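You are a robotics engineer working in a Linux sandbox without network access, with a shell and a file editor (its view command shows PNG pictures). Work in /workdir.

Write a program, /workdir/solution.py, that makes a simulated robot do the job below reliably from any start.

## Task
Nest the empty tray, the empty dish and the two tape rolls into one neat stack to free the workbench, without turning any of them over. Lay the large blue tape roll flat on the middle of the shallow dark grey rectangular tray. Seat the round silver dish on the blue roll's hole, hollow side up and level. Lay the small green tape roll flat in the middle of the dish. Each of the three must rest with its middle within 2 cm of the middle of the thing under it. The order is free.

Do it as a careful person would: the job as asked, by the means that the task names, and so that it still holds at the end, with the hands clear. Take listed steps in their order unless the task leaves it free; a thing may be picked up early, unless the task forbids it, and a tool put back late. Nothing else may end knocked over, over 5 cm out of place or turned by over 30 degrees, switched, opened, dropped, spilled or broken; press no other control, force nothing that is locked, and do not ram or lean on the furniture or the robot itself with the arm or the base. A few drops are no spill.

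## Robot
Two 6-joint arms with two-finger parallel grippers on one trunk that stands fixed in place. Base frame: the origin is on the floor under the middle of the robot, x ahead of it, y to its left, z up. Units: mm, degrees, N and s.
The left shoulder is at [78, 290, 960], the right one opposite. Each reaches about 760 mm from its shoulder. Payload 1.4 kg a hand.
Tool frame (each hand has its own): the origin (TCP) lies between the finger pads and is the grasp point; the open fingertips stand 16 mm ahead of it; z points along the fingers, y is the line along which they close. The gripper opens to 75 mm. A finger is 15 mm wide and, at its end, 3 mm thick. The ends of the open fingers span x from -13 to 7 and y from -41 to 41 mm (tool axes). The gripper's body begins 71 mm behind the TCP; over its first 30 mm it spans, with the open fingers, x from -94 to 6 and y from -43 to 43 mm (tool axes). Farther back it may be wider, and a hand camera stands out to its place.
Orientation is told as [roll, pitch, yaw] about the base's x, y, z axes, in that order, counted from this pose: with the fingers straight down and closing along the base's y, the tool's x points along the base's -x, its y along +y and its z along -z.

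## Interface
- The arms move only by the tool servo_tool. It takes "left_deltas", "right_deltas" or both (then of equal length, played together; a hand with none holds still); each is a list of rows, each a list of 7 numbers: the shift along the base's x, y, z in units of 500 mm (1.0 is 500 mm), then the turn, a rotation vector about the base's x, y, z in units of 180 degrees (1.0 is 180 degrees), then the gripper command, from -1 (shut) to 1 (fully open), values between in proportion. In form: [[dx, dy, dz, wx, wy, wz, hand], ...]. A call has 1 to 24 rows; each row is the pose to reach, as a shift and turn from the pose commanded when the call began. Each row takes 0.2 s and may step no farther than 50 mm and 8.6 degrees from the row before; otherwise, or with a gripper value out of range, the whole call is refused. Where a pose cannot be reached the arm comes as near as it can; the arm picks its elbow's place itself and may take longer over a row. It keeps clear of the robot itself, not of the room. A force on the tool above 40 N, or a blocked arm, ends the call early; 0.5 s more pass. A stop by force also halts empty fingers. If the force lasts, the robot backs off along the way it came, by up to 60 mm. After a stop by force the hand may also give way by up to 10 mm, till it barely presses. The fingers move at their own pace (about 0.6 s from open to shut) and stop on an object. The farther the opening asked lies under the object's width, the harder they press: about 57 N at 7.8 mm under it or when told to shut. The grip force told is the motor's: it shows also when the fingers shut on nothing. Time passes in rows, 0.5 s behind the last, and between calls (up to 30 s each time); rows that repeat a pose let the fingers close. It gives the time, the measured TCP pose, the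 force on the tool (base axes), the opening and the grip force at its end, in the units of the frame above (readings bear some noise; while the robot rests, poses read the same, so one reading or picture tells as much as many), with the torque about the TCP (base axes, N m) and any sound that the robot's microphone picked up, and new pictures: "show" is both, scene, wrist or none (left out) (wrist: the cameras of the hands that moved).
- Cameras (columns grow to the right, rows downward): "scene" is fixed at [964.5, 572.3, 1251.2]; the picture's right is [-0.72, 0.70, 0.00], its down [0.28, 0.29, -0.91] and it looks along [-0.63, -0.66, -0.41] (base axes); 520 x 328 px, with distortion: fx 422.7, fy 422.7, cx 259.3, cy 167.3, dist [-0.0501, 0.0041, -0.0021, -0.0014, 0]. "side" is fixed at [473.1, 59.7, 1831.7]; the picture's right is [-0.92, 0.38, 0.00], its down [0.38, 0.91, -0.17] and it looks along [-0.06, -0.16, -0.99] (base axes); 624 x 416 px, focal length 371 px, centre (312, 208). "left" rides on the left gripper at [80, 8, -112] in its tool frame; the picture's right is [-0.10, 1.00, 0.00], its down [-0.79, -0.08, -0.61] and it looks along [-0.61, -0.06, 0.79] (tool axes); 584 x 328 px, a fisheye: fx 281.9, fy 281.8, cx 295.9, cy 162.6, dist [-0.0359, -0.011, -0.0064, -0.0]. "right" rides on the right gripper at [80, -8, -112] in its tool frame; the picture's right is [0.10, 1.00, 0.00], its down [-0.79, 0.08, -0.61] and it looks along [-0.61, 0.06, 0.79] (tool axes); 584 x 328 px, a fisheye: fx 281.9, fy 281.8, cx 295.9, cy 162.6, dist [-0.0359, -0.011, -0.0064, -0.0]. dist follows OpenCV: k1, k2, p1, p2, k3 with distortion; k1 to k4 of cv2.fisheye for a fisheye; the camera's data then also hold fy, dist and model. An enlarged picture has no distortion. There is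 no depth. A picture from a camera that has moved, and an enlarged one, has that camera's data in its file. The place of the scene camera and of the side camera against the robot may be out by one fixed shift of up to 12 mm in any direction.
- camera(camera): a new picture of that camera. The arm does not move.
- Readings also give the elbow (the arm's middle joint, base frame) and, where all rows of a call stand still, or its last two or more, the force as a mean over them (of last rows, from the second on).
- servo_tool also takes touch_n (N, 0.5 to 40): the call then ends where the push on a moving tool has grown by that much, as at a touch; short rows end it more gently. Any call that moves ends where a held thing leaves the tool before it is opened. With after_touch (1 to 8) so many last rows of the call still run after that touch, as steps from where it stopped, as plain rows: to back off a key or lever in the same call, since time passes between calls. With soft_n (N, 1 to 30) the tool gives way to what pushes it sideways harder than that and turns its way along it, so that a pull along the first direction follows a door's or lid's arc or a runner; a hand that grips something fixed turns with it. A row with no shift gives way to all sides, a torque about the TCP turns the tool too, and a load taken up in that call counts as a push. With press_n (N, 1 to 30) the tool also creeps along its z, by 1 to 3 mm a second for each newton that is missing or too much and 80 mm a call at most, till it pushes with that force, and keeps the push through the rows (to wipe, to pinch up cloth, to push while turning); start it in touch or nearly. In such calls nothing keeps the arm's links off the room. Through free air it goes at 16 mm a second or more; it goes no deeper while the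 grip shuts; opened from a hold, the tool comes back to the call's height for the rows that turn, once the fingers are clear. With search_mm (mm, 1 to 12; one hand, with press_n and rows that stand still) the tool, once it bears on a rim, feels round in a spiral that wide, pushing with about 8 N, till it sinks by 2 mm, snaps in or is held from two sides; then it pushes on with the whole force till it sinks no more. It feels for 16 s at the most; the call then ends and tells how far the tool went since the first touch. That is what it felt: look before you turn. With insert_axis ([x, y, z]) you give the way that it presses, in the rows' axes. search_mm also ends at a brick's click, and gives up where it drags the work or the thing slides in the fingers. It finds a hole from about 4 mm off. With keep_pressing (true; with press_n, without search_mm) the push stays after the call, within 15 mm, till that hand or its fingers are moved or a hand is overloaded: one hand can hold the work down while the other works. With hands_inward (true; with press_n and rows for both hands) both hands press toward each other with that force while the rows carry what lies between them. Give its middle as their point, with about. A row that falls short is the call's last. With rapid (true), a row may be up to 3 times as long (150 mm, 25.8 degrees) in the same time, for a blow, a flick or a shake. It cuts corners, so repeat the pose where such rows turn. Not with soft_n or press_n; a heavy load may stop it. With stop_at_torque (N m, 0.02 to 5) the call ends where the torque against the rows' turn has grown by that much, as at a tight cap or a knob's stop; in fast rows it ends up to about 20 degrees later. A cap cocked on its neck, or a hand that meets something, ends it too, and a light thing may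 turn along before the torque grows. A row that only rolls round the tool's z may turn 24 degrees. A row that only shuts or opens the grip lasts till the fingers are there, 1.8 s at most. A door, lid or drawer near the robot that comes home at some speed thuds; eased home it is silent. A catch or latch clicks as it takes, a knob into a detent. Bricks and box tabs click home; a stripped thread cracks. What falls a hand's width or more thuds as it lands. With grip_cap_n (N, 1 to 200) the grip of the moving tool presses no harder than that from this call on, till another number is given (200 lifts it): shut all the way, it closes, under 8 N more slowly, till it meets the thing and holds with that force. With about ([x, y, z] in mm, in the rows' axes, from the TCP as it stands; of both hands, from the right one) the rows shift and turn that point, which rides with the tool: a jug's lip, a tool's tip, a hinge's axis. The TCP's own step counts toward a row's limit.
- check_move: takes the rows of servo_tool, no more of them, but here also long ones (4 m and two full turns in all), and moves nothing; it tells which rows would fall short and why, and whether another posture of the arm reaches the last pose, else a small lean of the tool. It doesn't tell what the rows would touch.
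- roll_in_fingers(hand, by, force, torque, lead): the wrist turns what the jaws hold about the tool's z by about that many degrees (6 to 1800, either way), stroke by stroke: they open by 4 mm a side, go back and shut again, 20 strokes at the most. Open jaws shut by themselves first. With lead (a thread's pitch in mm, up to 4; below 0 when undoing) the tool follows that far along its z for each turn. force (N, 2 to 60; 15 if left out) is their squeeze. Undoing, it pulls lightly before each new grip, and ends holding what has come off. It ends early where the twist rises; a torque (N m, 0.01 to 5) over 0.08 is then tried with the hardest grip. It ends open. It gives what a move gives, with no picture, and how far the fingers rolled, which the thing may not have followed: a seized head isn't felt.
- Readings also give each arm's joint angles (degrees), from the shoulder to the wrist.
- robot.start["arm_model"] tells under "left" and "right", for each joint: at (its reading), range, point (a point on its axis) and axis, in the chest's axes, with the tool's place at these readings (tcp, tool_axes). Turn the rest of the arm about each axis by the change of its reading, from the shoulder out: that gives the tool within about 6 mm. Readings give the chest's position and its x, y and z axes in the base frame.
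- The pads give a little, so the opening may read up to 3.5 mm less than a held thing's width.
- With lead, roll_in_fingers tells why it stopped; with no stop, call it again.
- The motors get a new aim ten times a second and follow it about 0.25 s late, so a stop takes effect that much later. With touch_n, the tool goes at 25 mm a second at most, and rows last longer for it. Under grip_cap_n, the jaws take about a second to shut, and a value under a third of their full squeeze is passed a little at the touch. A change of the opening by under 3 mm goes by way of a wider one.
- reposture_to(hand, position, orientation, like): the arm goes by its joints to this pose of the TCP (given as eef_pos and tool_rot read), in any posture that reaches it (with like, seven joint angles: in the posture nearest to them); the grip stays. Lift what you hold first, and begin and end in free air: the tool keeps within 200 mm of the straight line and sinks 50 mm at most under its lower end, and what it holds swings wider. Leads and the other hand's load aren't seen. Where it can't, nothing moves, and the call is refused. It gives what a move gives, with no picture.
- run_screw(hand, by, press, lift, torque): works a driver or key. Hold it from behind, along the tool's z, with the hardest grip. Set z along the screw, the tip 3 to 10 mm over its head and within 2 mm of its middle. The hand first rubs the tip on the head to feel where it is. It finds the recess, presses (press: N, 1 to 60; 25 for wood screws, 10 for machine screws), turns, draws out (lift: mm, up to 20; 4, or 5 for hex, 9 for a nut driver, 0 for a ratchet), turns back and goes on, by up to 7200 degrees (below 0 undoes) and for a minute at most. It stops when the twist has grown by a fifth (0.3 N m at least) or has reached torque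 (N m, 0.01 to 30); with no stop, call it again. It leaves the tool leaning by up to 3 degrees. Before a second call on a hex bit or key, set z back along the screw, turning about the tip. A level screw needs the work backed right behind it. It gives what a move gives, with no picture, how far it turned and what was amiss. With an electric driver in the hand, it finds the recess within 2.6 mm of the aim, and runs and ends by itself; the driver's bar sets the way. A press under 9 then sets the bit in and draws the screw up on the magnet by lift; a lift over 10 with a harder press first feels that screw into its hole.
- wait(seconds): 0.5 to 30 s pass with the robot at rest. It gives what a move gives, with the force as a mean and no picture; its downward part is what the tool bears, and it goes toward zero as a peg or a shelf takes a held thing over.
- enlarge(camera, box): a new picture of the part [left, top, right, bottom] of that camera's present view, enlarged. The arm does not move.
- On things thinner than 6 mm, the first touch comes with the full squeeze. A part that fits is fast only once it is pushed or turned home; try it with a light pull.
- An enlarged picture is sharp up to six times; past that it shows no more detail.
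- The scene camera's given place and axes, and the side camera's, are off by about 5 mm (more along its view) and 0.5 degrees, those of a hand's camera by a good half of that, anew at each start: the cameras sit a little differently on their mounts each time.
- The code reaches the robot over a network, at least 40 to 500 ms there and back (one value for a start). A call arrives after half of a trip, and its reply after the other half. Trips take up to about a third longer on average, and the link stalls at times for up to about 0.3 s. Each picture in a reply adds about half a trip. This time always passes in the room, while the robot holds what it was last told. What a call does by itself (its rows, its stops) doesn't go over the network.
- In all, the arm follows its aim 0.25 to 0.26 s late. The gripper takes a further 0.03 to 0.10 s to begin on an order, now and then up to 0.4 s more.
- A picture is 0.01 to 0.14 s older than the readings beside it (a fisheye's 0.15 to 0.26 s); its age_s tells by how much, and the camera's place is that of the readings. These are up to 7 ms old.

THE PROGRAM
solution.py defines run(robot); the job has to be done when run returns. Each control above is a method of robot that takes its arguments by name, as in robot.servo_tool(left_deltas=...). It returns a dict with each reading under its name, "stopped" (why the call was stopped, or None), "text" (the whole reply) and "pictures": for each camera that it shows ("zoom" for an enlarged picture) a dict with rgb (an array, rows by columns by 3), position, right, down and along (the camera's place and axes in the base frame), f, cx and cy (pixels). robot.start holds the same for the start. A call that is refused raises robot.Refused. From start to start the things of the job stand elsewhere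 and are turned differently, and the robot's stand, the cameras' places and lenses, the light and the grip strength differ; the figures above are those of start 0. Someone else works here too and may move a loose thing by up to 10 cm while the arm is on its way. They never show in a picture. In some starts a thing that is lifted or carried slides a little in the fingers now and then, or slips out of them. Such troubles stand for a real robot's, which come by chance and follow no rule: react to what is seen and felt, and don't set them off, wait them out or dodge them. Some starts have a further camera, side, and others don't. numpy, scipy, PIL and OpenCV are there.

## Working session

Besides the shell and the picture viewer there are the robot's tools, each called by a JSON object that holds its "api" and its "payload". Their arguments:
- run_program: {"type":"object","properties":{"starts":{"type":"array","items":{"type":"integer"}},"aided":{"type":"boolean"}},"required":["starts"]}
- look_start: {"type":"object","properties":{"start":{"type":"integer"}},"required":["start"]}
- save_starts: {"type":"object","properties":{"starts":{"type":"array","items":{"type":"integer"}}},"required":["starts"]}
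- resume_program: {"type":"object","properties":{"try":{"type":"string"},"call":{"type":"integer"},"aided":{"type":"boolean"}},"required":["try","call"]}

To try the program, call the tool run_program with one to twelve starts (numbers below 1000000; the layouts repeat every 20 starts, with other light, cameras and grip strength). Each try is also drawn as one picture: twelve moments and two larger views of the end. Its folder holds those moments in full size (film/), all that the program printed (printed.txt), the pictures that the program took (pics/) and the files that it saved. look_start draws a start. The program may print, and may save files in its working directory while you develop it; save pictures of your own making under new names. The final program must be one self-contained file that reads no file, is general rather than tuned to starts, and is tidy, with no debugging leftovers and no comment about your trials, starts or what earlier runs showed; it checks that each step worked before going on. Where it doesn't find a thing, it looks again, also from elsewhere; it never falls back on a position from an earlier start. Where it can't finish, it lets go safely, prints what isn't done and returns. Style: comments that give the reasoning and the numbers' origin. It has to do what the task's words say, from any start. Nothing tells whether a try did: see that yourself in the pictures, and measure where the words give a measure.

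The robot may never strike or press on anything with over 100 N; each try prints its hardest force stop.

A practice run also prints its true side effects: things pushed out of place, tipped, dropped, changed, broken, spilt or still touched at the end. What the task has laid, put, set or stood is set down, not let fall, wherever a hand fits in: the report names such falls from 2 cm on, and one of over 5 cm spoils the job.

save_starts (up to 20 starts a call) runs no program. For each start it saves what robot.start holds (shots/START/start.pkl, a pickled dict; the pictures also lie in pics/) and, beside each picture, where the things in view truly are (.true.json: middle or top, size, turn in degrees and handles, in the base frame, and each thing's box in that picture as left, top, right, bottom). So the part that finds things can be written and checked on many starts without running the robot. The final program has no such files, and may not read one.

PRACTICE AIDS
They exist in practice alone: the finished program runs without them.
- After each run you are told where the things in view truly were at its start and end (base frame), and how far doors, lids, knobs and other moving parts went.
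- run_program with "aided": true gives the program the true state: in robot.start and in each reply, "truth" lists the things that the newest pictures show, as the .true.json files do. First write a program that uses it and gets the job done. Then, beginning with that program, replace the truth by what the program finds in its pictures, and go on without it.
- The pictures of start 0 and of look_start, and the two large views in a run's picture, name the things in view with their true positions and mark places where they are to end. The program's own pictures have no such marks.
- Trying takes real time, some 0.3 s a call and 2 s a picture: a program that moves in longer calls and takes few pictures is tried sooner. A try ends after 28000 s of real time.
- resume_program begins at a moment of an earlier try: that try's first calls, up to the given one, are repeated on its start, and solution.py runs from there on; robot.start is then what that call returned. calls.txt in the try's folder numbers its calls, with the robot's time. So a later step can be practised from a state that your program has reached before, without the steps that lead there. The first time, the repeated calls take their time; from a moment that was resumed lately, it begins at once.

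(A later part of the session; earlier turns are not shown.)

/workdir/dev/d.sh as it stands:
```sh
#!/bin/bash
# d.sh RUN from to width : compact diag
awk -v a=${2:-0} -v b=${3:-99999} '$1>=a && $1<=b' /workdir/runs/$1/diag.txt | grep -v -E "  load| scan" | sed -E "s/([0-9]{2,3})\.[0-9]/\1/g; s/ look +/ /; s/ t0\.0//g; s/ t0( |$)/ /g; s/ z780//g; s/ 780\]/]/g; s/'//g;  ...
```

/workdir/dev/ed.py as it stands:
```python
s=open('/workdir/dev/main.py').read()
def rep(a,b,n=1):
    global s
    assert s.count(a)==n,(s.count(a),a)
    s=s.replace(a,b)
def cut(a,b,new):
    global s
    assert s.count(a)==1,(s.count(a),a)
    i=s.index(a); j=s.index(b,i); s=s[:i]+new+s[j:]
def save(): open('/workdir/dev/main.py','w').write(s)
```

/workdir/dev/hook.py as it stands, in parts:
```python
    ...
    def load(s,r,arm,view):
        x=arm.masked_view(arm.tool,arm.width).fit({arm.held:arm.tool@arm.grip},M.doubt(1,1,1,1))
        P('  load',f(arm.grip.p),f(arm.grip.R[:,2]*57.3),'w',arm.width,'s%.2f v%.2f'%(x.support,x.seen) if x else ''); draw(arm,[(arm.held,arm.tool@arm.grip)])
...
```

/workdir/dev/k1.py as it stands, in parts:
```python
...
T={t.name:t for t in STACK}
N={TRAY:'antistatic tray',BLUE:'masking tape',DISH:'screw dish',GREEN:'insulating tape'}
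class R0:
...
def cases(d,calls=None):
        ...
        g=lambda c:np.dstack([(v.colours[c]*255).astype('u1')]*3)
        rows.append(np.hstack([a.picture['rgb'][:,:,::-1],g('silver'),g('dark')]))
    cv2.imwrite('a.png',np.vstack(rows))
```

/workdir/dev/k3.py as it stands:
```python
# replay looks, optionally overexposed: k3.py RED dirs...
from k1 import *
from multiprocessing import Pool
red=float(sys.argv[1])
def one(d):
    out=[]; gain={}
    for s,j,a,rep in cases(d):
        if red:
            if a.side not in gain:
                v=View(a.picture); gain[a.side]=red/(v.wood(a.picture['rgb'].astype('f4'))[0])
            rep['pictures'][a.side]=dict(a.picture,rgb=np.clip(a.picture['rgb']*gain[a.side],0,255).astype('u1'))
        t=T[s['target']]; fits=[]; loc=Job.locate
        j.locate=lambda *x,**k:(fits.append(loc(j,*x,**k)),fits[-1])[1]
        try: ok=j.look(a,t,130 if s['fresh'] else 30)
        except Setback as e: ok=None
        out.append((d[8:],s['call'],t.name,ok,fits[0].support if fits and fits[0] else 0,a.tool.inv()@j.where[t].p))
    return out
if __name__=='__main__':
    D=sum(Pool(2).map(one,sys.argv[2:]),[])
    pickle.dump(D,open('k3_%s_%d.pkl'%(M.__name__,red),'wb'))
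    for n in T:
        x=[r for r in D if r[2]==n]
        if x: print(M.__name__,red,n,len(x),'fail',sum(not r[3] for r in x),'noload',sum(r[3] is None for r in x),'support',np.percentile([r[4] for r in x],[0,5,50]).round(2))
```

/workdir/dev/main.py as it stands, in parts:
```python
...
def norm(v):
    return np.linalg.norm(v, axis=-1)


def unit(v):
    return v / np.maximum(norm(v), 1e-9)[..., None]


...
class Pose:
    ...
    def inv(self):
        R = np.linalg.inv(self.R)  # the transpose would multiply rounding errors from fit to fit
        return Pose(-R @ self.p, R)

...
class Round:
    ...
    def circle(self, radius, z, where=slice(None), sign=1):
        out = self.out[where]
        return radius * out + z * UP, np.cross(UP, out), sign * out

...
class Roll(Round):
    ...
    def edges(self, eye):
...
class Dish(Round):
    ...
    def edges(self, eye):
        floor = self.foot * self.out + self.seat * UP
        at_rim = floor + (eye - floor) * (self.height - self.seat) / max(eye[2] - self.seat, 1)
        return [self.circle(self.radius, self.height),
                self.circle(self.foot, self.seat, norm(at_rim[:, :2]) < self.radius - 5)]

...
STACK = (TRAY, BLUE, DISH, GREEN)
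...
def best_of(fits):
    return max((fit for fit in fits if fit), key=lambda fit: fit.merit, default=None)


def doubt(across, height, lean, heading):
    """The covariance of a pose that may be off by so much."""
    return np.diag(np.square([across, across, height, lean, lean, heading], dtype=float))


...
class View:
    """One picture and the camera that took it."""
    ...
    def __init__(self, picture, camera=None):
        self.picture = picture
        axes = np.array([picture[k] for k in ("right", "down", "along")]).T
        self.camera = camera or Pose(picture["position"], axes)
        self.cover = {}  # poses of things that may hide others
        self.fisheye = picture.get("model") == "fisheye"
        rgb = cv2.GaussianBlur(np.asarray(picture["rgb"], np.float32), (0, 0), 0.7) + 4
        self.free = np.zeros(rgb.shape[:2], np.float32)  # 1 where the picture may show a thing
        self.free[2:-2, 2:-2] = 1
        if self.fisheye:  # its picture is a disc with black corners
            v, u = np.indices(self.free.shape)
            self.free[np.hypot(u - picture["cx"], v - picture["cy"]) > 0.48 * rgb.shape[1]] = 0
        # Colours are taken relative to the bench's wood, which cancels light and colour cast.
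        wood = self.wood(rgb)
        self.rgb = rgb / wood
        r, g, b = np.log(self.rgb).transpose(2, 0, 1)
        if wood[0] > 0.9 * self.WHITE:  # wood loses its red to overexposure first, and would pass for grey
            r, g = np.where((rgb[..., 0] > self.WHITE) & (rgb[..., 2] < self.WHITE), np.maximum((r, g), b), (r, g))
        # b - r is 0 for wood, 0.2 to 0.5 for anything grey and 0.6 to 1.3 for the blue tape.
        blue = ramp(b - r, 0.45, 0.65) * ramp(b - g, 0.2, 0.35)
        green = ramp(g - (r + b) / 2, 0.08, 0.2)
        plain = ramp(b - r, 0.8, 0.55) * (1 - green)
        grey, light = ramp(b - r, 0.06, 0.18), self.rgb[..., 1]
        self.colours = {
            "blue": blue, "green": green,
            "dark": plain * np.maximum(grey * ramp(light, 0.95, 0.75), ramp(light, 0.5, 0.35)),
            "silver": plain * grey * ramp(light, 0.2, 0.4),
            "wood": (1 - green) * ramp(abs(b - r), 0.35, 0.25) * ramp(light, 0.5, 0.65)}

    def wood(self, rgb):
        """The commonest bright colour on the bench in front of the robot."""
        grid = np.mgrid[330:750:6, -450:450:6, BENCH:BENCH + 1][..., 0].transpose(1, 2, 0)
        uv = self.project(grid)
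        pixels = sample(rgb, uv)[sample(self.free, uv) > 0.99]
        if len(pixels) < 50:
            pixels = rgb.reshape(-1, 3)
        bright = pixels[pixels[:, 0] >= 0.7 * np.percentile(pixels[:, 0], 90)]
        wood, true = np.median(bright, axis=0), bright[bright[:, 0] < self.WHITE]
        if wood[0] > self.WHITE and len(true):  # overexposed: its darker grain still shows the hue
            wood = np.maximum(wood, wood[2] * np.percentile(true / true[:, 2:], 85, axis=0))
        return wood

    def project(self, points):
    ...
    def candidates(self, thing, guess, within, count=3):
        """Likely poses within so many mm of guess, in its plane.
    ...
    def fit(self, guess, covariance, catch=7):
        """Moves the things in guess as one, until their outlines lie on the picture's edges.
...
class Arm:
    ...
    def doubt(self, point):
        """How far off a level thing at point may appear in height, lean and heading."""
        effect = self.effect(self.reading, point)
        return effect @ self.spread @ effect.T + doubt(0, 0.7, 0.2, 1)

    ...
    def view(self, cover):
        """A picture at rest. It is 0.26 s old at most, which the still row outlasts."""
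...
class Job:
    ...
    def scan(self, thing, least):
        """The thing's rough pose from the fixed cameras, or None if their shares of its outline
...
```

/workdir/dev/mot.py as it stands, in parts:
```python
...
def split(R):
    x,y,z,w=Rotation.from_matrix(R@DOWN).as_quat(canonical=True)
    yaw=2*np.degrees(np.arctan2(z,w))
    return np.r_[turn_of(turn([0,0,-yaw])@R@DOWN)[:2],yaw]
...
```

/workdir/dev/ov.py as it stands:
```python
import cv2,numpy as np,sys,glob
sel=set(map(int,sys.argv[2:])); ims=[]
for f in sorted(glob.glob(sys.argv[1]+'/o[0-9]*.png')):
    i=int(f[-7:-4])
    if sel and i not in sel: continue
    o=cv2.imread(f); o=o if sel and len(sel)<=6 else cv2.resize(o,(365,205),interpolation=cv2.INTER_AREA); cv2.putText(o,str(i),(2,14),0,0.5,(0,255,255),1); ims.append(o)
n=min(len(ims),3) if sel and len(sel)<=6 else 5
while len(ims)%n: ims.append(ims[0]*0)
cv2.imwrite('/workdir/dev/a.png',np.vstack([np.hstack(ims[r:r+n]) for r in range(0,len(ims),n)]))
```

View /workdir/dev/a.png

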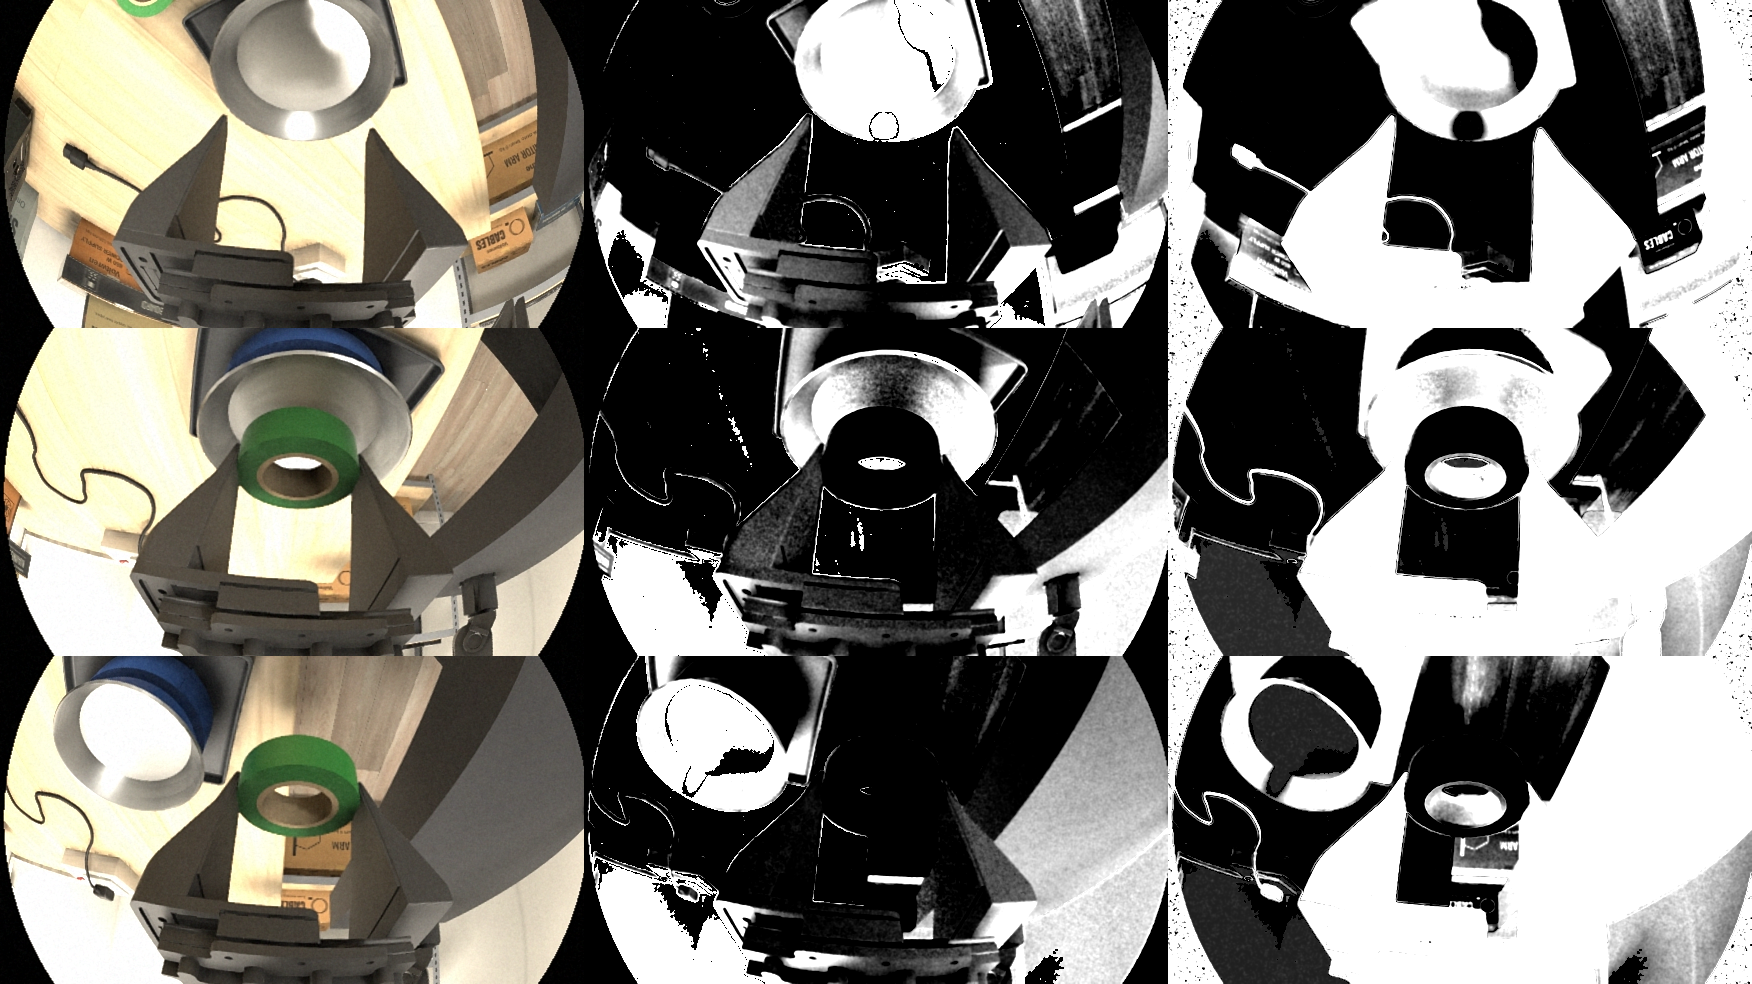

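```bash
cd /workdir/dev && ./d.sh 027_start35 | awk '$1<30' | cut -c1-170; export OMP_NUM_THREADS=1 OPENBLAS_NUM_THREADS=1; D=$(ls -d ../runs/019_start6[0-9] ../runs/026_start12 ../runs/026_start232 | head -10); echo $D; for r in 0 250 310; do MOD=main python3 k3.py $r $D; done
```

```text
3 l F de[-1.0 2.1 2.1 2.4] t:97/70/1.0 | tr [366 41] T[366 54] 
3 SHIFT blue roll right cost 0.1 [0.0 -10 0.0] head 48 None
6 r F NO de[-0.1 0.0 0.0 0.0] b:- | bl [507 -162] T[498 -162] 
6 SETBACK the blue roll is not where it was
9 found blue roll [475 -171 772] 86/59/1.2 T[498 -162] 
9 survey [507 -162] {bl: [475 -171 772]t5T[498 -162] t0}
11 r F de[-0.1 0.0 0.0 0.0] b:98/83/0.5 | bl [482 -169 772] t7.1 T[498 -162] 
11 SHIFT blue roll right cost 0.1 [0.0 -10 0.0] head 48 None
13 r F de[6.5 1.4 -6.6 1.9] b:98/100/2.4 | bl [498 -176] T[498 -162] 
17 r C de[-2.0 -0.1 -0.1 0.4] b:89/86/0.8 | bl [498 -172] T[498 -162] 
20 r C de[-0.3 -0.0 -0.1 0.0] b:89/86/0.4 | bl [497 -169] T[498 -162] 
26 r C de[-0.0 0.0 -0.1 0.0] b:90/84/0.3 | bl [498 -170] T[498 -162] 
../runs/019_start60 ../runs/019_start64 ../runs/019_start66 ../runs/019_start67 ../runs/019_start69 ../runs/026_start12 ../runs/026_start232
main 0.0 tray 24 fail 0 noload 0 support [0.85 0.88 0.96]
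main 0.0 blue roll 85 fail 0 noload 0 support [0.69 0.77 0.93]
main 0.0 dish 65 fail 0 noload 0 support [0.52 0.72 0.85]
main 0.0 green roll 47 fail 0 noload 0 support [0.65 0.84 0.94]
main 250.0 tray 24 fail 0 noload 0 support [0.85 0.86 0.96]
main 250.0 blue roll 85 fail 0 noload 0 support [0.69 0.78 0.92]
main 250.0 dish 65 fail 0 noload 0 support [0.49 0.68 0.82]
main 250.0 green roll 47 fail 0 noload 0 support [0.66 0.84 0.94]
main 310.0 tray 24 fail 0 noload 0 support [0.88 0.89 0.97]
main 310.0 blue roll 85 fail 0 noload 0 support [0.7  0.76 0.9 ]
main 310.0 dish 65 fail 0 noload 0 support [0.51 0.6  0.79]
main 310.0 green roll 47 fail 0 noload 0 support [0.63 0.82 0.94]
```

```bash
cd /workdir/dev && export OMP_NUM_THREADS=1 OPENBLAS_NUM_THREADS=1; D=$(ls -d ../runs/019_start6[0-9] ../runs/026_start12 ../runs/026_start232 | head -10); for r in 360 90; do MOD=main python3 k3.py $r $D; done; MOD=main_v9 python3 k3.py 310 $D; ls -lt s[123].py; cat s3.py; ls ../shots | wc -l
```

```text
main 360.0 tray 24 fail 0 noload 0 support [0.85 0.91 0.97]
main 360.0 blue roll 85 fail 0 noload 0 support [0.   0.69 0.87]
main 360.0 dish 65 fail 2 noload 0 support [0.   0.52 0.75]
main 360.0 green roll 47 fail 0 noload 0 support [0.66 0.8  0.93]
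main 90.0 tray 24 fail 0 noload 0 support [0.85 0.86 0.96]
main 90.0 blue roll 85 fail 0 noload 0 support [0.69 0.77 0.93]
main 90.0 dish 65 fail 0 noload 0 support [0.53 0.72 0.85]
main 90.0 green roll 47 fail 0 noload 0 support [0.64 0.84 0.94]
main_v9 310.0 tray 24 fail 0 noload 0 support [0.78 0.86 0.96]
main_v9 310.0 blue roll 85 fail 12 noload 8 support [0.   0.   0.87]
main_v9 310.0 dish 65 fail 23 noload 0 support [0.   0.   0.67]
main_v9 310.0 green roll 47 fail 0 noload 0 support [0.66 0.72 0.93]
-rw-r--r-- 1 agent agent  892 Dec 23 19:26 s3.py
-rw-r--r-- 1 agent agent  773 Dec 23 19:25 s2.py
-rw-r--r-- 1 agent agent 1263 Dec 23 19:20 s1.py
import pickle,numpy as np,itertools
R=pickle.load(open('/workdir/dev/s1.pkl','rb')); I=sorted({r[0] for r in R})
reach=lambda p:min(np.hypot(p[0]-60,p[1]-y) for y in(300,-300))
for cams in (('side','scene'),('scene',)):
  for t in ('tray','blue roll','dish','green roll'):
    res=[]
    for i in I:
        found=[[(r[4]*r[5],r[7],r[8]) for r in R if r[:3]==(i,n,t) and r[3]<4 and r[7][0]>200 and reach(r[7])<760] for n in cams]
        least,best=0,999
        for _,p,_ in itertools.chain(*found):
            ag=[max(near,key=lambda f:f[0]) for fits in found if (near:=[f for f in fits if np.linalg.norm(f[1]-p)<80])]
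            if sum(a[0] for a in ag)>least: least,best=sum(a[0] for a in ag),ag[0][2]
        res.append((i,round(float(least),2),round(best)))
    th=0.15 if 'roll' in t else 0.8
    print(cams,t,'unsure',sum(r[1]<=th for r in res),'wrong',[r for r in res if r[2]>50])
100
```

```bash
cd /workdir/dev && export OMP_NUM_THREADS=1 OPENBLAS_NUM_THREADS=1; cat > k4.py <<'E'
from k1 import *
import json
from multiprocessing import Pool
def one(f):
    st=pickle.load(open(f,'rb')); i=int(f.split('/')[2])
    w={n:View(p).wood(p['rgb'].astype('f4')+4)[0] for n,p in st['pictures'].items()}
    tr={}
    for g in glob.glob(os.path.dirname(f)+'/pics/*.true.json'):
        d=json.load(open(g))
        for x in (d if isinstance(d,list) else d['things']): tr[x['name']]=x
    res={}
    if i<20:
      for red in (0,300):
        s2=dict(st,pictures={n:dict(p,rgb=np.clip(p['rgb']*(red/w[n] if red else 1.),0,255).astype('u1')) for n,p in st['pictures'].items()})
        r=R0(); r.start=s2; j=Job(r)
        res[red]=[(lambda p:round(norm(p.p[:2]-tr[N[t]]['centre'][:2])) if p else None)(j.scan(t,0.8)) for t in STACK]+[round(float(a.mount_support),2) for a in j.arms]
    return i,w,res
if __name__=='__main__':
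    R=sorted(Pool(2).map(one,glob.glob('../shots/*/start.pkl')),key=lambda r:r[0])
    for n in ('scene','side','left','right'):
        v=sorted((round(float(w[n])),i) for i,w,_ in R if n in w); print(n,v[:3],v[-6:])
    for i,w,res in R:
        if res: print(i,'side' in w,res)
E
python3 k4.py
```

```text
scene [(148, 285), (153, 233), (156, 259)] [(217, 268), (218, 209), (218, 248), (230, 10), (238, 4), (286, 230)]
side [(148, 29), (150, 239), (152, 231)] [(230, 12), (231, 230), (233, 236), (234, 229), (246, 214), (294, 213)]
left [(116, 201), (137, 245), (149, 222)] [(213, 13), (217, 18), (220, 30), (225, 209), (232, 248), (250, 230)]
right [(145, 33), (146, 220), (154, 11)] [(225, 275), (230, 10), (230, 236), (230, 315), (234, 248), (318, 35)]
0 True {0: [14, 14, 14, 14, 1.0, 1.0], 300: [14, 14, 13, 14, 1.0, 1.0]}
1 True {0: [9, 8, 11, 10, 0.99, 1.0], 300: [9, 8, 11, 10, 0.99, 1.0]}
2 True {0: [10, 10, 10, 11, 1.0, 1.0], 300: [10, 10, 10, 11, 1.0, 1.0]}
3 True {0: [14, 14, 15, 14, 1.0, 1.0], 300: [15, 14, 15, 14, 1.0, 1.0]}
4 True {0: [11, 11, 11, 10, 0.99, 1.0], 300: [11, 11, 11, 10, 0.99, 1.0]}
5 True {0: [5, 6, 4, 6, 0.98, 1.0], 300: [5, 6, 4, 6, 0.98, 1.0]}
6 True {0: [10, 10, 11, 10, 1.0, 0.99], 300: [10, 10, 11, 10, 1.0, 0.99]}
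7 True {0: [19, 18, 20, 19, 1.0, 1.0], 300: [19, 18, 20, 19, 1.0, 1.0]}
8 True {0: [7, 7, 8, 7, 0.99, 1.0], 300: [7, 6, 8, 7, 1.0, 1.0]}
9 True {0: [15, 15, 15, 14, 1.0, 0.98], 300: [15, 15, 15, 15, 1.0, 0.99]}
10 True {0: [8, 9, 9, 9, 1.0, 1.0], 300: [8, 8, 9, 9, 1.0, 1.0]}
11 True {0: [12, 13, 12, 12, 1.0, 1.0], 300: [12, 13, 12, 12, 1.0, 1.0]}
12 True {0: [11, 11, 10, 10, 1.0, 1.0], 300: [11, 10, 10, 10, 1.0, 1.0]}
13 True {0: [7, 9, 7, 8, 1.0, 0.99], 300: [7, 9, 7, 8, 1.0, 0.99]}
14 True {0: [12, 12, 11, 9, 1.0, 1.0], 300: [13, 12, 11, 9, 1.0, 1.0]}
15 True {0: [5, 4, 8, 4, 0.96, 1.0], 300: [5, 4, 7, 4, 0.96, 1.0]}
16 True {0: [13, 12, 12, 12, 0.99, 1.0], 300: [13, 12, 12, 12, 0.99, 1.0]}
17 True {0: [6, 5, 5, 4, 1.0, 1.0], 300: [6, 5, 5, 4, 1.0, 1.0]}
18 True {0: [8, 8, 7, 8, 0.99, 1.0], 300: [8, 8, 7, 8, 0.99, 1.0]}
19 True {0: [13, 14, 16, 14, 1.0, 1.0], 300: [13, 14, 16, 14, 1.0, 1.0]}
```

```bash
cd /workdir/dev && python3 - <<'E'
from ed import *
rep("""            r, g = np.where((rgb[..., 0] > self.WHITE) & (rgb[..., 2] < self.WHITE), np.maximum((r, g), b), (r, g))
""","""            clipped = (rgb[..., 0] > self.WHITE) & (rgb[..., 2] < self.WHITE)
            r, g = np.where(clipped, np.maximum((r, g), b), (r, g))
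""")
rep("""        wood, true = np.median(bright, axis=0), bright[bright[:, 0] < self.WHITE]
        if wood[0] > self.WHITE and len(true):  # overexposed: its darker grain still shows the hue
            wood = np.maximum(wood, wood[2] * np.percentile(true / true[:, 2:], 85, axis=0))
""","""        wood, grain = np.median(bright, axis=0), bright[bright[:, 0] < self.WHITE]
        if wood[0] > self.WHITE and len(grain):  # overexposed: the darker grain still shows the hue
            wood = np.maximum(wood, wood[2] * np.percentile(grain / grain[:, 2:], 85, axis=0))
""")
save()
E
awk 'length>112{print FILENAME": "FNR": "length}' main.py; python3 -c "import main"; cp main.py main_v10.py
```

```text
(no output)
```

{"api": "run_program", "payload": {"starts": [35,230,213,201], "aided": true}}

```text
start 35: the program ran to its end; ended at 175 s after 113 calls; force stops 0; side effects: none; picture: runs/028_start35/film.png
truly, at the start (base frame, mm): masking tape middle [498.0, -162.0, 792.0], turned -124.0 degrees; antistatic tray middle [366.0, 54.0, 788.0], turned -104.0 degrees; screw dish middle [373.0, 267.0, 794.0], turned 32.0 degrees; insulating tape middle [369.0, -153.0, 789.0], turned -92.0 degrees; six-pin plug latch middle [562.0, -490.0, 792.0], turned to -0.0 degrees (shut 0.0, open 14.0); six-pin plug middle [560.0, -490.0, 785.0], turned -90.0 degrees; two-pin plug middle [561.0, -506.0, 785.0], turned -90.0 degrees; spare eight-pin plug middle [558.0, -396.0, 785.0], turned -90.0 degrees; usb stick middle [555.0, -615.0, 784.0], turned -160.0 degrees; spare plug lead middle [591.0, -440.0, 784.0]; spare plug lead middle [594.0, -438.0, 783.0]; spare plug lead middle [596.0, -437.0, 782.0]; spare plug lead middle [598.0, -435.0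, 782.0]; mains lead middle [661.0, 207.0, 790.0]; wall plug middle [610.0, 420.0, 835.0], turned -90.0 degrees
truly, at the end (base frame, mm): masking tape middle [366.0, 55.0, 798.0], turned -59.0 degrees; antistatic tray middle [366.0, 54.0, 788.0], turned -104.0 degrees; screw dish middle [364.0, 54.0, 825.0], turned 34.0 degrees; insulating tape middle [365.0, 54.0, 826.0], turned -91.0 degrees; six-pin plug latch middle [562.0, -490.0, 792.0], turned to -0.0 degrees (shut 0.0, open 14.0); spare eight-pin plug middle [558.0, -396.0, 785.0], turned -90.0 degrees; six-pin plug middle [560.0, -490.0, 785.0], turned -90.0 degrees; two-pin plug middle [561.0, -506.0, 785.0], turned -90.0 degrees; spare plug lead middle [591.0, -440.0, 784.0]; spare plug lead middle [594.0, -438.0, 783.0]; spare plug lead middle [596.0, -437.0, 782.0]; spare plug lead middle [598.0, -435.0, 782.0]; usb stick middle [555.0, -615.0, 784.0], turned -160.0 degrees
truly, parts that move: six-pin plug latch turns from 0 (shut) to 14 (open) degrees: -0 at the start, -0 to -0 on the way, -0 at the end; spare plug latch turns from 0 (shut) to 14 (open) degrees: -0 at the start, -0 to -0 on the way, -0 at the end
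Looking again: the blue roll is not where it was
Looking again: the blue roll lies elsewhere than planned
The stack is complete.

start 230: the program ran to its end; ended at 240 s after 169 calls; force stops 0; side effects: none; picture: runs/028_start230/film.png
truly, at the start (base frame, mm): masking tape middle [686.0, -125.0, 792.0], turned -20.0 degrees; antistatic tray middle [640.0, 43.0, 788.0], turned 85.0 degrees; screw dish middle [510.0, 368.0, 794.0], turned 114.0 degrees; insulating tape middle [428.0, -56.0, 789.0], turned 48.0 degrees; six-pin plug middle [660.0, -490.0, 785.0], turned -90.0 degrees; spare eight-pin plug middle [658.0, -396.0, 785.0], turned -90.0 degrees
truly, at the end (base frame, mm): masking tape middle [643.0, 48.0, 798.0], turned -88.0 degrees; antistatic tray middle [640.0, 47.0, 788.0], turned 83.0 degrees; screw dish middle [643.0, 47.0, 825.0], turned 149.0 degrees; insulating tape middle [645.0, 48.0, 826.0], turned 54.0 degrees
truly, parts that move: bench socket switch turns from -12 (shut) to 12 (open) degrees: -12 at the start, -12 to -12 on the way, -12 at the end; power supply switch turns from -12 (shut) to 12 (open) degrees: -12 at the start, -12 to -12 on the way, -12 at the end; spare plug latch turns from 0 (shut) to 14 (open) degrees: -0 at the start, -0 to -0 on the way, -0 at the end; six-pin plug latch turns from 0 (shut) to 14 (open) degrees: -0 at the start, -0 to -0 on the way, -0 at the end
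Looking again: the blue roll is not where it was
Looking again: the blue roll is not where it was
Looking again: the green roll lies elsewhere than planned
The stack is complete.

start 213: the program ran to its end; ended at 157 s after 106 calls; force stops 0; side effects: none; picture: runs/028_start213/film.png
truly, at the start (base frame, mm): masking tape middle [492.0, -245.0, 792.0], turned -79.0 degrees; antistatic tray middle [601.0, 53.0, 788.0], turned 25.0 degrees; screw dish middle [389.0, 197.0, 794.0], turned -93.0 degrees; insulating tape middle [381.0, -64.0, 789.0], turned -5.0 degrees; two-pin plug middle [611.0, -456.0, 785.0], turned -90.0 degrees; six-pin plug middle [610.0, -440.0, 785.0], turned -90.0 degrees; usb stick middle [605.0, -565.0, 784.0], turned -160.0 degrees; spare eight-pin plug middle [608.0, -346.0, 785.0], turned -90.0 degrees
truly, at the end (base frame, mm): masking tape middle [603.0, 53.0, 798.0], turned -27.0 degrees; antistatic tray middle [601.0, 53.0, 788.0], turned 25.0 degrees; screw dish middle [603.0, 53.0, 825.0], turned -75.0 degrees; insulating tape middle [604.0, 53.0, 826.0], turned -28.0 degrees; six-pin plug middle [610.0, -440.0, 785.0], turned -90.0 degrees; spare eight-pin plug middle [608.0, -346.0, 785.0], turned -90.0 degrees; usb stick middle [605.0, -565.0, 784.0], turned -160.0 degrees; wall plug middle [660.0, 470.0, 835.0], turned -90.0 degrees; spare plug lead middle [641.0, -390.0, 784.0]; spare plug lead middle [644.0, -388.0, 783.0]; spare plug lead middle [646.0, -387.0, 782.0]
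truly, parts that move: spare plug latch turns from 0 (shut) to 14 (open) degrees: -0 at the start, -0 to -0 on the way, -0 at the end; six-pin plug latch turns from 0 (shut) to 14 (open) degrees: -0 at the start, -0 to -0 on the way, -0 at the end; power supply switch turns from -12 (shut) to 12 (open) degrees: -12 at the start, -12 to -12 on the way, -12 at the end; bench socket switch turns from -12 (shut) to 12 (open) degrees: -12 at the start, -12 to -12 on the way, -12 at the end
Looking again: the dish lies elsewhere than planned
The stack is complete.

start 201: the program ran to its end; ended at 174 s after 116 calls; force stops 0; side effects: none; picture: runs/028_start201/film.png
truly, at the start (base frame, mm): masking tape middle [564.0, -246.0, 792.0], turned -24.0 degrees; antistatic tray middle [530.0, -2.0, 788.0], turned -174.0 degrees; screw dish middle [418.0, 284.0, 794.0], turned -11.0 degrees; insulating tape middle [375.0, -156.0, 789.0], turned -130.0 degrees; six-pin plug middle [610.0, -490.0, 785.0], turned -90.0 degrees; two-pin plug middle [611.0, -506.0, 785.0], turned -90.0 degrees; spare plug latch middle [610.0, -396.0, 792.0], turned to -0.0 degrees (shut 0.0, open 14.0); spare eight-pin plug middle [608.0, -396.0, 785.0], turned -90.0 degrees; usb stick middle [605.0, -615.0, 784.0], turned -160.0 degrees; spare plug lead middle [641.0, -440.0, 784.0]; spare plug lead middle [644.0, -438.0, 783.0]; spare plug lead middle [646.0, -437.0, 782.0]; spare plug lead middle [648.0, -435.0, 782.0]; mains lead middle [711.0, 207.0, 790.0]
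truly, at the end (base frame, mm): masking tape middle [530.0, 0.0, 798.0], turned 15.0 degrees; antistatic tray middle [530.0, -2.0, 788.0], turned -174.0 degrees; screw dish middle [528.0, 0.0, 825.0], turned 0.0 degrees; insulating tape middle [528.0, 1.0, 826.0], turned -106.0 degrees; spare plug latch middle [610.0, -396.0, 792.0], turned to -0.0 degrees (shut 0.0, open 14.0); spare eight-pin plug middle [608.0, -396.0, 785.0], turned -90.0 degrees; six-pin plug middle [610.0, -490.0, 785.0], turned -90.0 degrees; two-pin plug middle [611.0, -506.0, 785.0], turned -90.0 degrees; wall plug middle [660.0, 420.0, 835.0], turned -90.0 degrees; spare plug lead middle [641.0, -440.0, 784.0]; spare plug lead middle [644.0, -438.0, 783.0]; spare plug lead middle [646.0, -437.0, 782.0]; spare plug lead middle [648.0, -435.0, 782.0]; usb stick middle [605.0, -615.0, 784.0], turned -160.0 degrees
truly, parts that move: spare plug latch turns from 0 (shut) to 14 (open) degrees: -0 at the start, -0 to -0 on the way, -0 at the end; six-pin plug latch turns from 0 (shut) to 14 (open) degrees: -0 at the start, -0 to -0 on the way, -0 at the end; power supply switch turns from -12 (shut) to 12 (open) degrees: -12 at the start, -12 to -12 on the way, -12 at the end; bench socket switch turns from -12 (shut) to 12 (open) degrees: -12 at the start, -12 to -12 on the way, -12 at the end
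Looking again: the dish is not where it was
The stack is complete.
```

```bash
cd /workdir/dev && for s in 230 201; do echo == $s; ./d.sh 028_start$s | grep -B2 -A4 -E " NO " | cut -c1-160; done; ./d.sh 028_start35 | awk '$1<22' | cut -c1-150; python3 ov.py ../runs/028_start35 6 9 11
```

```text
== 230
3 l F de[-1.5 1.5 0.4 -1.3] t:87/57/1.0 | tr [641 36] T[640 43] 
3 SHIFT blue roll right cost 2.7 [0.0 -50 0.0] head 32 None
6 r F NO de[0.0 0.0 0.0 0.0] b:- | bl [686 -137] T[686 -125] 
6 SETBACK the blue roll is not where it was
10 found blue roll [697 -128 783] 69/100/0.7 T[686 -125] 
10 survey [686 -137] {bl: [697 -128 783]t1T[686 -125] t0}
12 r F de[-0.2 -0.0 -0.0 -0.0] b:77/91/0.6 | bl [700 -124 786] t2.0 T[686 -125] 
--
22 r C de[0.1 -0.0 -0.0 0.0] b:85/96/0.3 | bl [705 -128] T[686 -125] 
28 r C de[0.7 -0.1 -0.3 0.0] b:75/94/0.5 | bl [705 -126] T[686 -125] 
31 r C NO de[-0.1 -0.0 -0.0 -0.0] b:- | bl [705 -126] T[686 -125] 
31 SETBACK the blue roll is not where it was
34 found blue roll [692 -126 779] 67/100/0.5 T[686 -125] 
34 survey [705 -126] {bl: [692 -126 779]t1T[686 -125] t0}
36 r F de[-1.2 -0.0 0.1 -0.0] b:70/100/0.3 | bl [694 -125] t1.3 T[686 -125] 
== 201
45 SHIFT dish left cost 0.7 [-31 -9.0 2.8] head 16 None
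48 l F de[2.8 -0.7 -0.5 -0.2] d:81/99/1.0 | di [418 281] T[418 284] 
52 l C NO de[0.1 0.0 -0.0 0.0] d:- | di [418 281] T[461 355] 
52 SETBACK the dish is not where it was
55 found dish [463 354 779] 93/95/0.2 T[461 355] 
55 survey [418 281] {di: [463 354 779]t1T[461 355] t0}
57 l F de[0.0 0.0 -0.0 -0.0] d:89/79/0.2 | di [462 355 779] t1.1 T[461 355] 
3 l F de[-1.0 2.1 2.1 2.3] t:91/70/1.0 | tr [366 41] T[366 54] 
3 SHIFT blue roll right cost 0.1 [0.0 -10 0.0] head 48 None
6 r F NO de[0.1 0.0 0.0 0.0] b:- | bl [507 -162] T[498 -162] 
6 SETBACK the blue roll is not where it was
9 found blue roll [475 -171 772] 94/61/1.4 T[498 -162] 
9 survey [507 -162] {bl: [475 -171 772]t5T[498 -162] t0}
11 r F de[-0.1 0.0 0.0 0.0] b:97/83/0.4 | bl [481 -170 772] t7.2 T[498 -162] 
11 SHIFT blue roll right cost 0.1 [0.0 -10 0.0] head 48 None
13 r F de[12 1.6 -5.6 1.4] b:100/40/1.7 | bl [454 -247] T[453 -233] 
13 SETBACK the blue roll lies elsewhere than planned
14 SHIFT blue roll right cost 0.1 [0.0 -10 0.0] head 48 None
16 r F de[-6.6 -0.4 -1.4 0.9] b:98/94/1.6 | bl [452 -243] T[453 -233] 
20 r C de[-0.5 0.0 -0.0 0.2] b:90/86/0.3 | bl [452 -238] T[453 -233] 
```

View /workdir/dev/a.png

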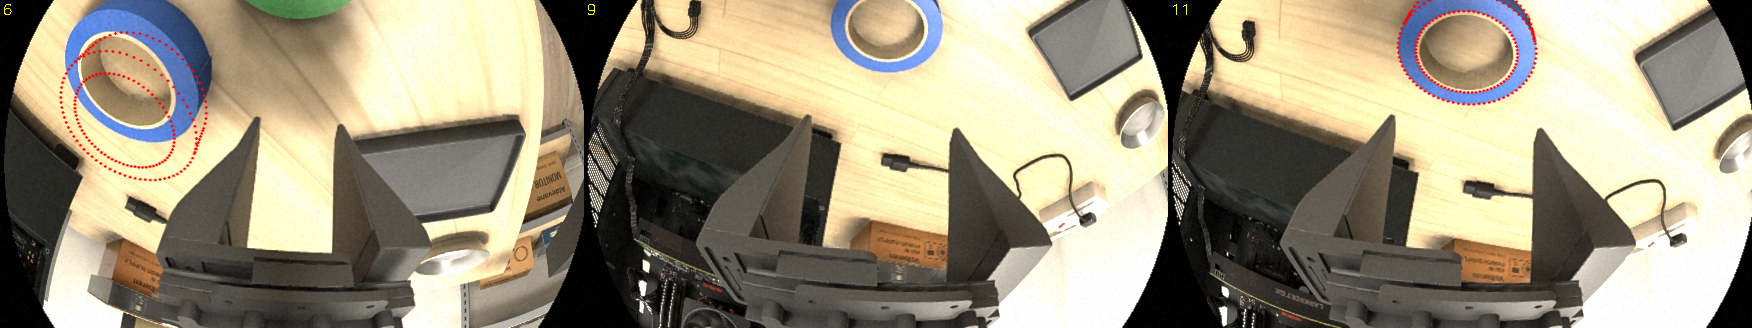

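```bash
cd /workdir/dev && sed -i "s/g('silver'),g('dark')/g(os.environ.get('C','silver')),g('dark')/" k1.py && C=blue python3 k1.py ../runs/028_start230 6 31
```

```text
6 wood [239. 219. 179.]
31 wood [230. 200. 153.]
```

View /workdir/dev/a.png

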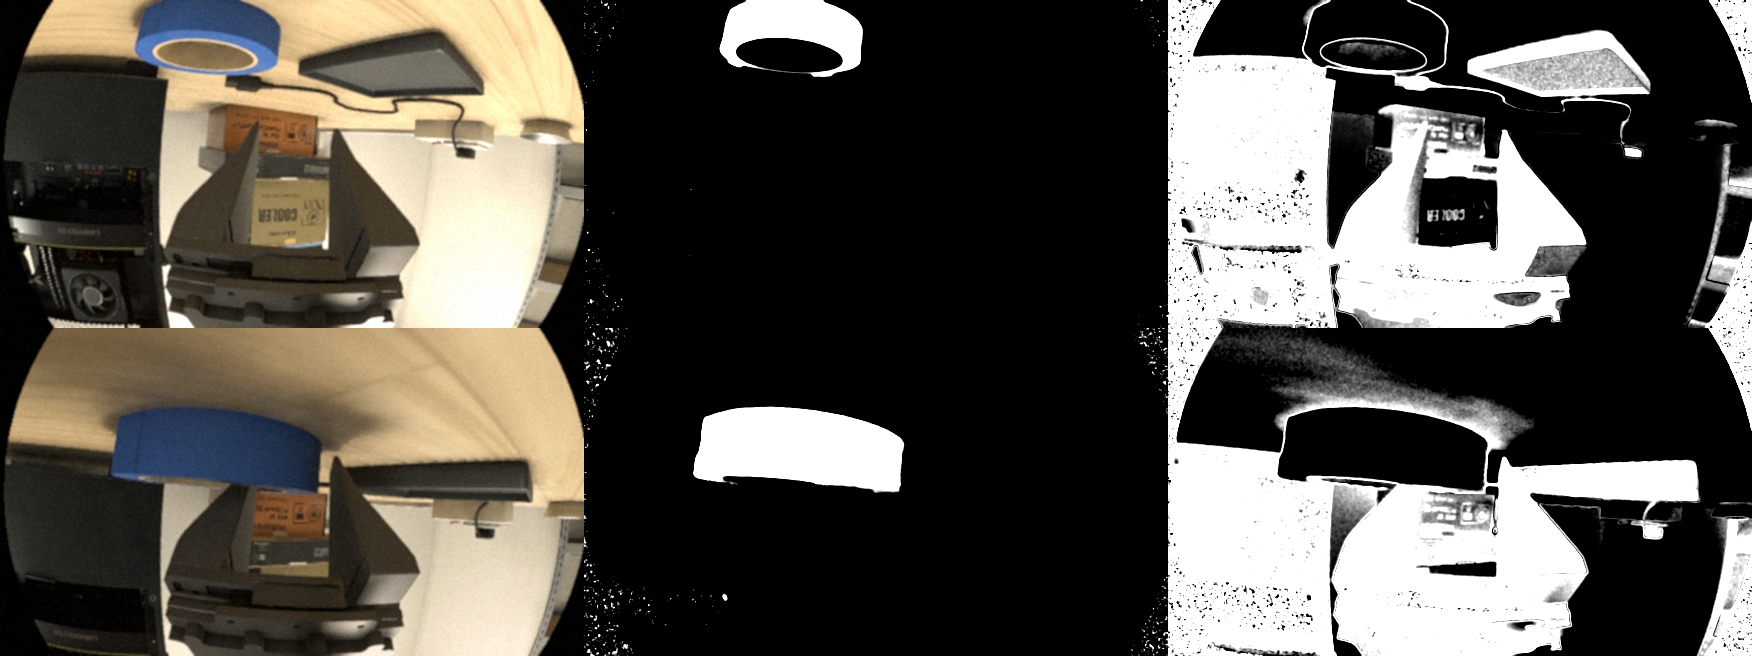

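```bash
cd /workdir/dev && cat > k5.py <<'E'
from k1 import *
ims=[]
for d,c in (('028_start230',6),('028_start230',31),('028_start35',6)):
  for s,j,a,rep in cases('../runs/'+d,{c}):
    v=a.view(j.where); t=T[s['target']]; g={t:j.where[t]}; w=130 if s['fresh'] else 30
    cov=a.doubt(g[t].p)+doubt(w/6,0,0,0); print(d,c,'sd',np.sqrt(np.diag(cov)).round(1),'elev %.2f'%unit(v.camera.p-g[t].p)[2])
    fits=[v.fit(g,cov)]+[v.fit({t:p},cov+doubt(10,4,1,5),k) for p in v.candidates(t,g[t],w) for k in (16,7)]+[v.fit(g,cov+doubt(10,4,1,5),k) for k in (16,30)]
    for x in fits: print('   ',x and ('%.2f s%.2f v%.2f su%.1f'%(x.merit,x.support,x.seen,x.surprise),(x.poses[t]-g[t]).round()))
    b=best_of(fits); im=cv2.resize(a.picture['rgb'][:200,30:350,::-1],None,fx=1.8,fy=1.8); p=b.poses[t]
    for e in t.edges(p.inv()@v.camera.p):
        for u in v.project(p@e[0]): cv2.circle(im,tuple(((u+[-29.5,.5])*1.8*8-4).round().astype(int)),8,(0,0,255),-1,cv2.LINE_AA,3)
    ims.append(im)
cv2.imwrite('a.png',np.hstack(ims))
E
python3 k5.py
```

```text
028_start230 6 sd [21.7 21.7 20.1  2.5  3.6  2.7] elev 0.39
    ('0.11 s0.11 v1.00 su0.2', array([10.,  9., -3., -0.,  1., -0.]))
    ('0.08 s0.10 v0.28 su0.8', array([-114.,  -84.,   17.,    1.,   -3.,    0.]))
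    ('0.13 s0.15 v0.29 su0.2', array([-96., -85.,   4.,   0.,  -1.,   0.]))
    ('0.14 s0.15 v0.35 su0.2', array([-122.,  -32.,   -2.,   -0.,    0.,    0.]))
    ('0.14 s0.14 v0.36 su0.1', array([-128.,  -25.,   -1.,   -0.,   -0.,    0.]))
    ('0.15 s0.15 v0.36 su0.5', array([-102.,  -44.,   -9.,   -1.,    2.,    0.]))
    ('0.13 s0.14 v0.32 su0.1', array([-106.,  -60.,   -2.,    0.,    0.,   -0.]))
    ('0.10 s0.11 v1.00 su0.5', array([15., 12., -6., -1.,  1.,  0.]))
    ('0.16 s0.16 v1.00 su0.6', array([19., 15., -8., -1.,  2.,  0.]))
028_start230 31 sd [5.  5.  1.4 0.3 0.5 1.5] elev 0.20
    ('0.60 s0.60 v0.96 su0.4', array([ 0.,  2.,  0.,  0., -0., -0.]))
    ('0.61 s0.61 v0.96 su0.4', array([ 0.,  2.,  1.,  0., -0., -0.]))
    ('0.62 s0.62 v0.96 su0.4', array([ 0.,  2.,  1.,  0., -0., -0.]))
    ('0.61 s0.61 v0.96 su0.4', array([ 0.,  2.,  1.,  0., -0., -0.]))
    ('0.62 s0.62 v0.96 su0.4', array([ 0.,  2.,  1.,  0., -0., -0.]))
    ('0.61 s0.61 v0.96 su0.4', array([ 0.,  2.,  1.,  0., -0., -0.]))
    ('0.63 s0.63 v0.96 su0.4', array([ 0.,  2.,  1.,  0., -0., -0.]))
    ('0.62 s0.62 v0.96 su0.4', array([ 0.,  2.,  1.,  0., -0., -0.]))
    ('0.62 s0.62 v0.96 su0.4', array([ 0.,  2.,  1.,  0., -0., -0.]))
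028_start35 6 sd [21.7 21.7 11.6  2.2  3.1  3.4] elev 0.69
    ('0.09 s0.10 v1.00 su0.9', array([  3.,  -9., -11.,  -1.,   2.,  -0.]))
    ('0.29 s0.29 v0.83 su0.9', array([-31., -17.,  -7.,   0.,  -0.,  -0.]))
    ('0.41 s0.41 v0.82 su0.7', array([-33., -16.,  -7.,  -1.,   2.,  -0.]))
    ('0.96 s0.99 v0.93 su2.3', array([-20., -16., -13.,  -1.,   7.,  -4.]))
    ('0.96 s0.99 v0.93 su2.3', array([-20., -16., -13.,  -1.,   7.,  -4.]))
```

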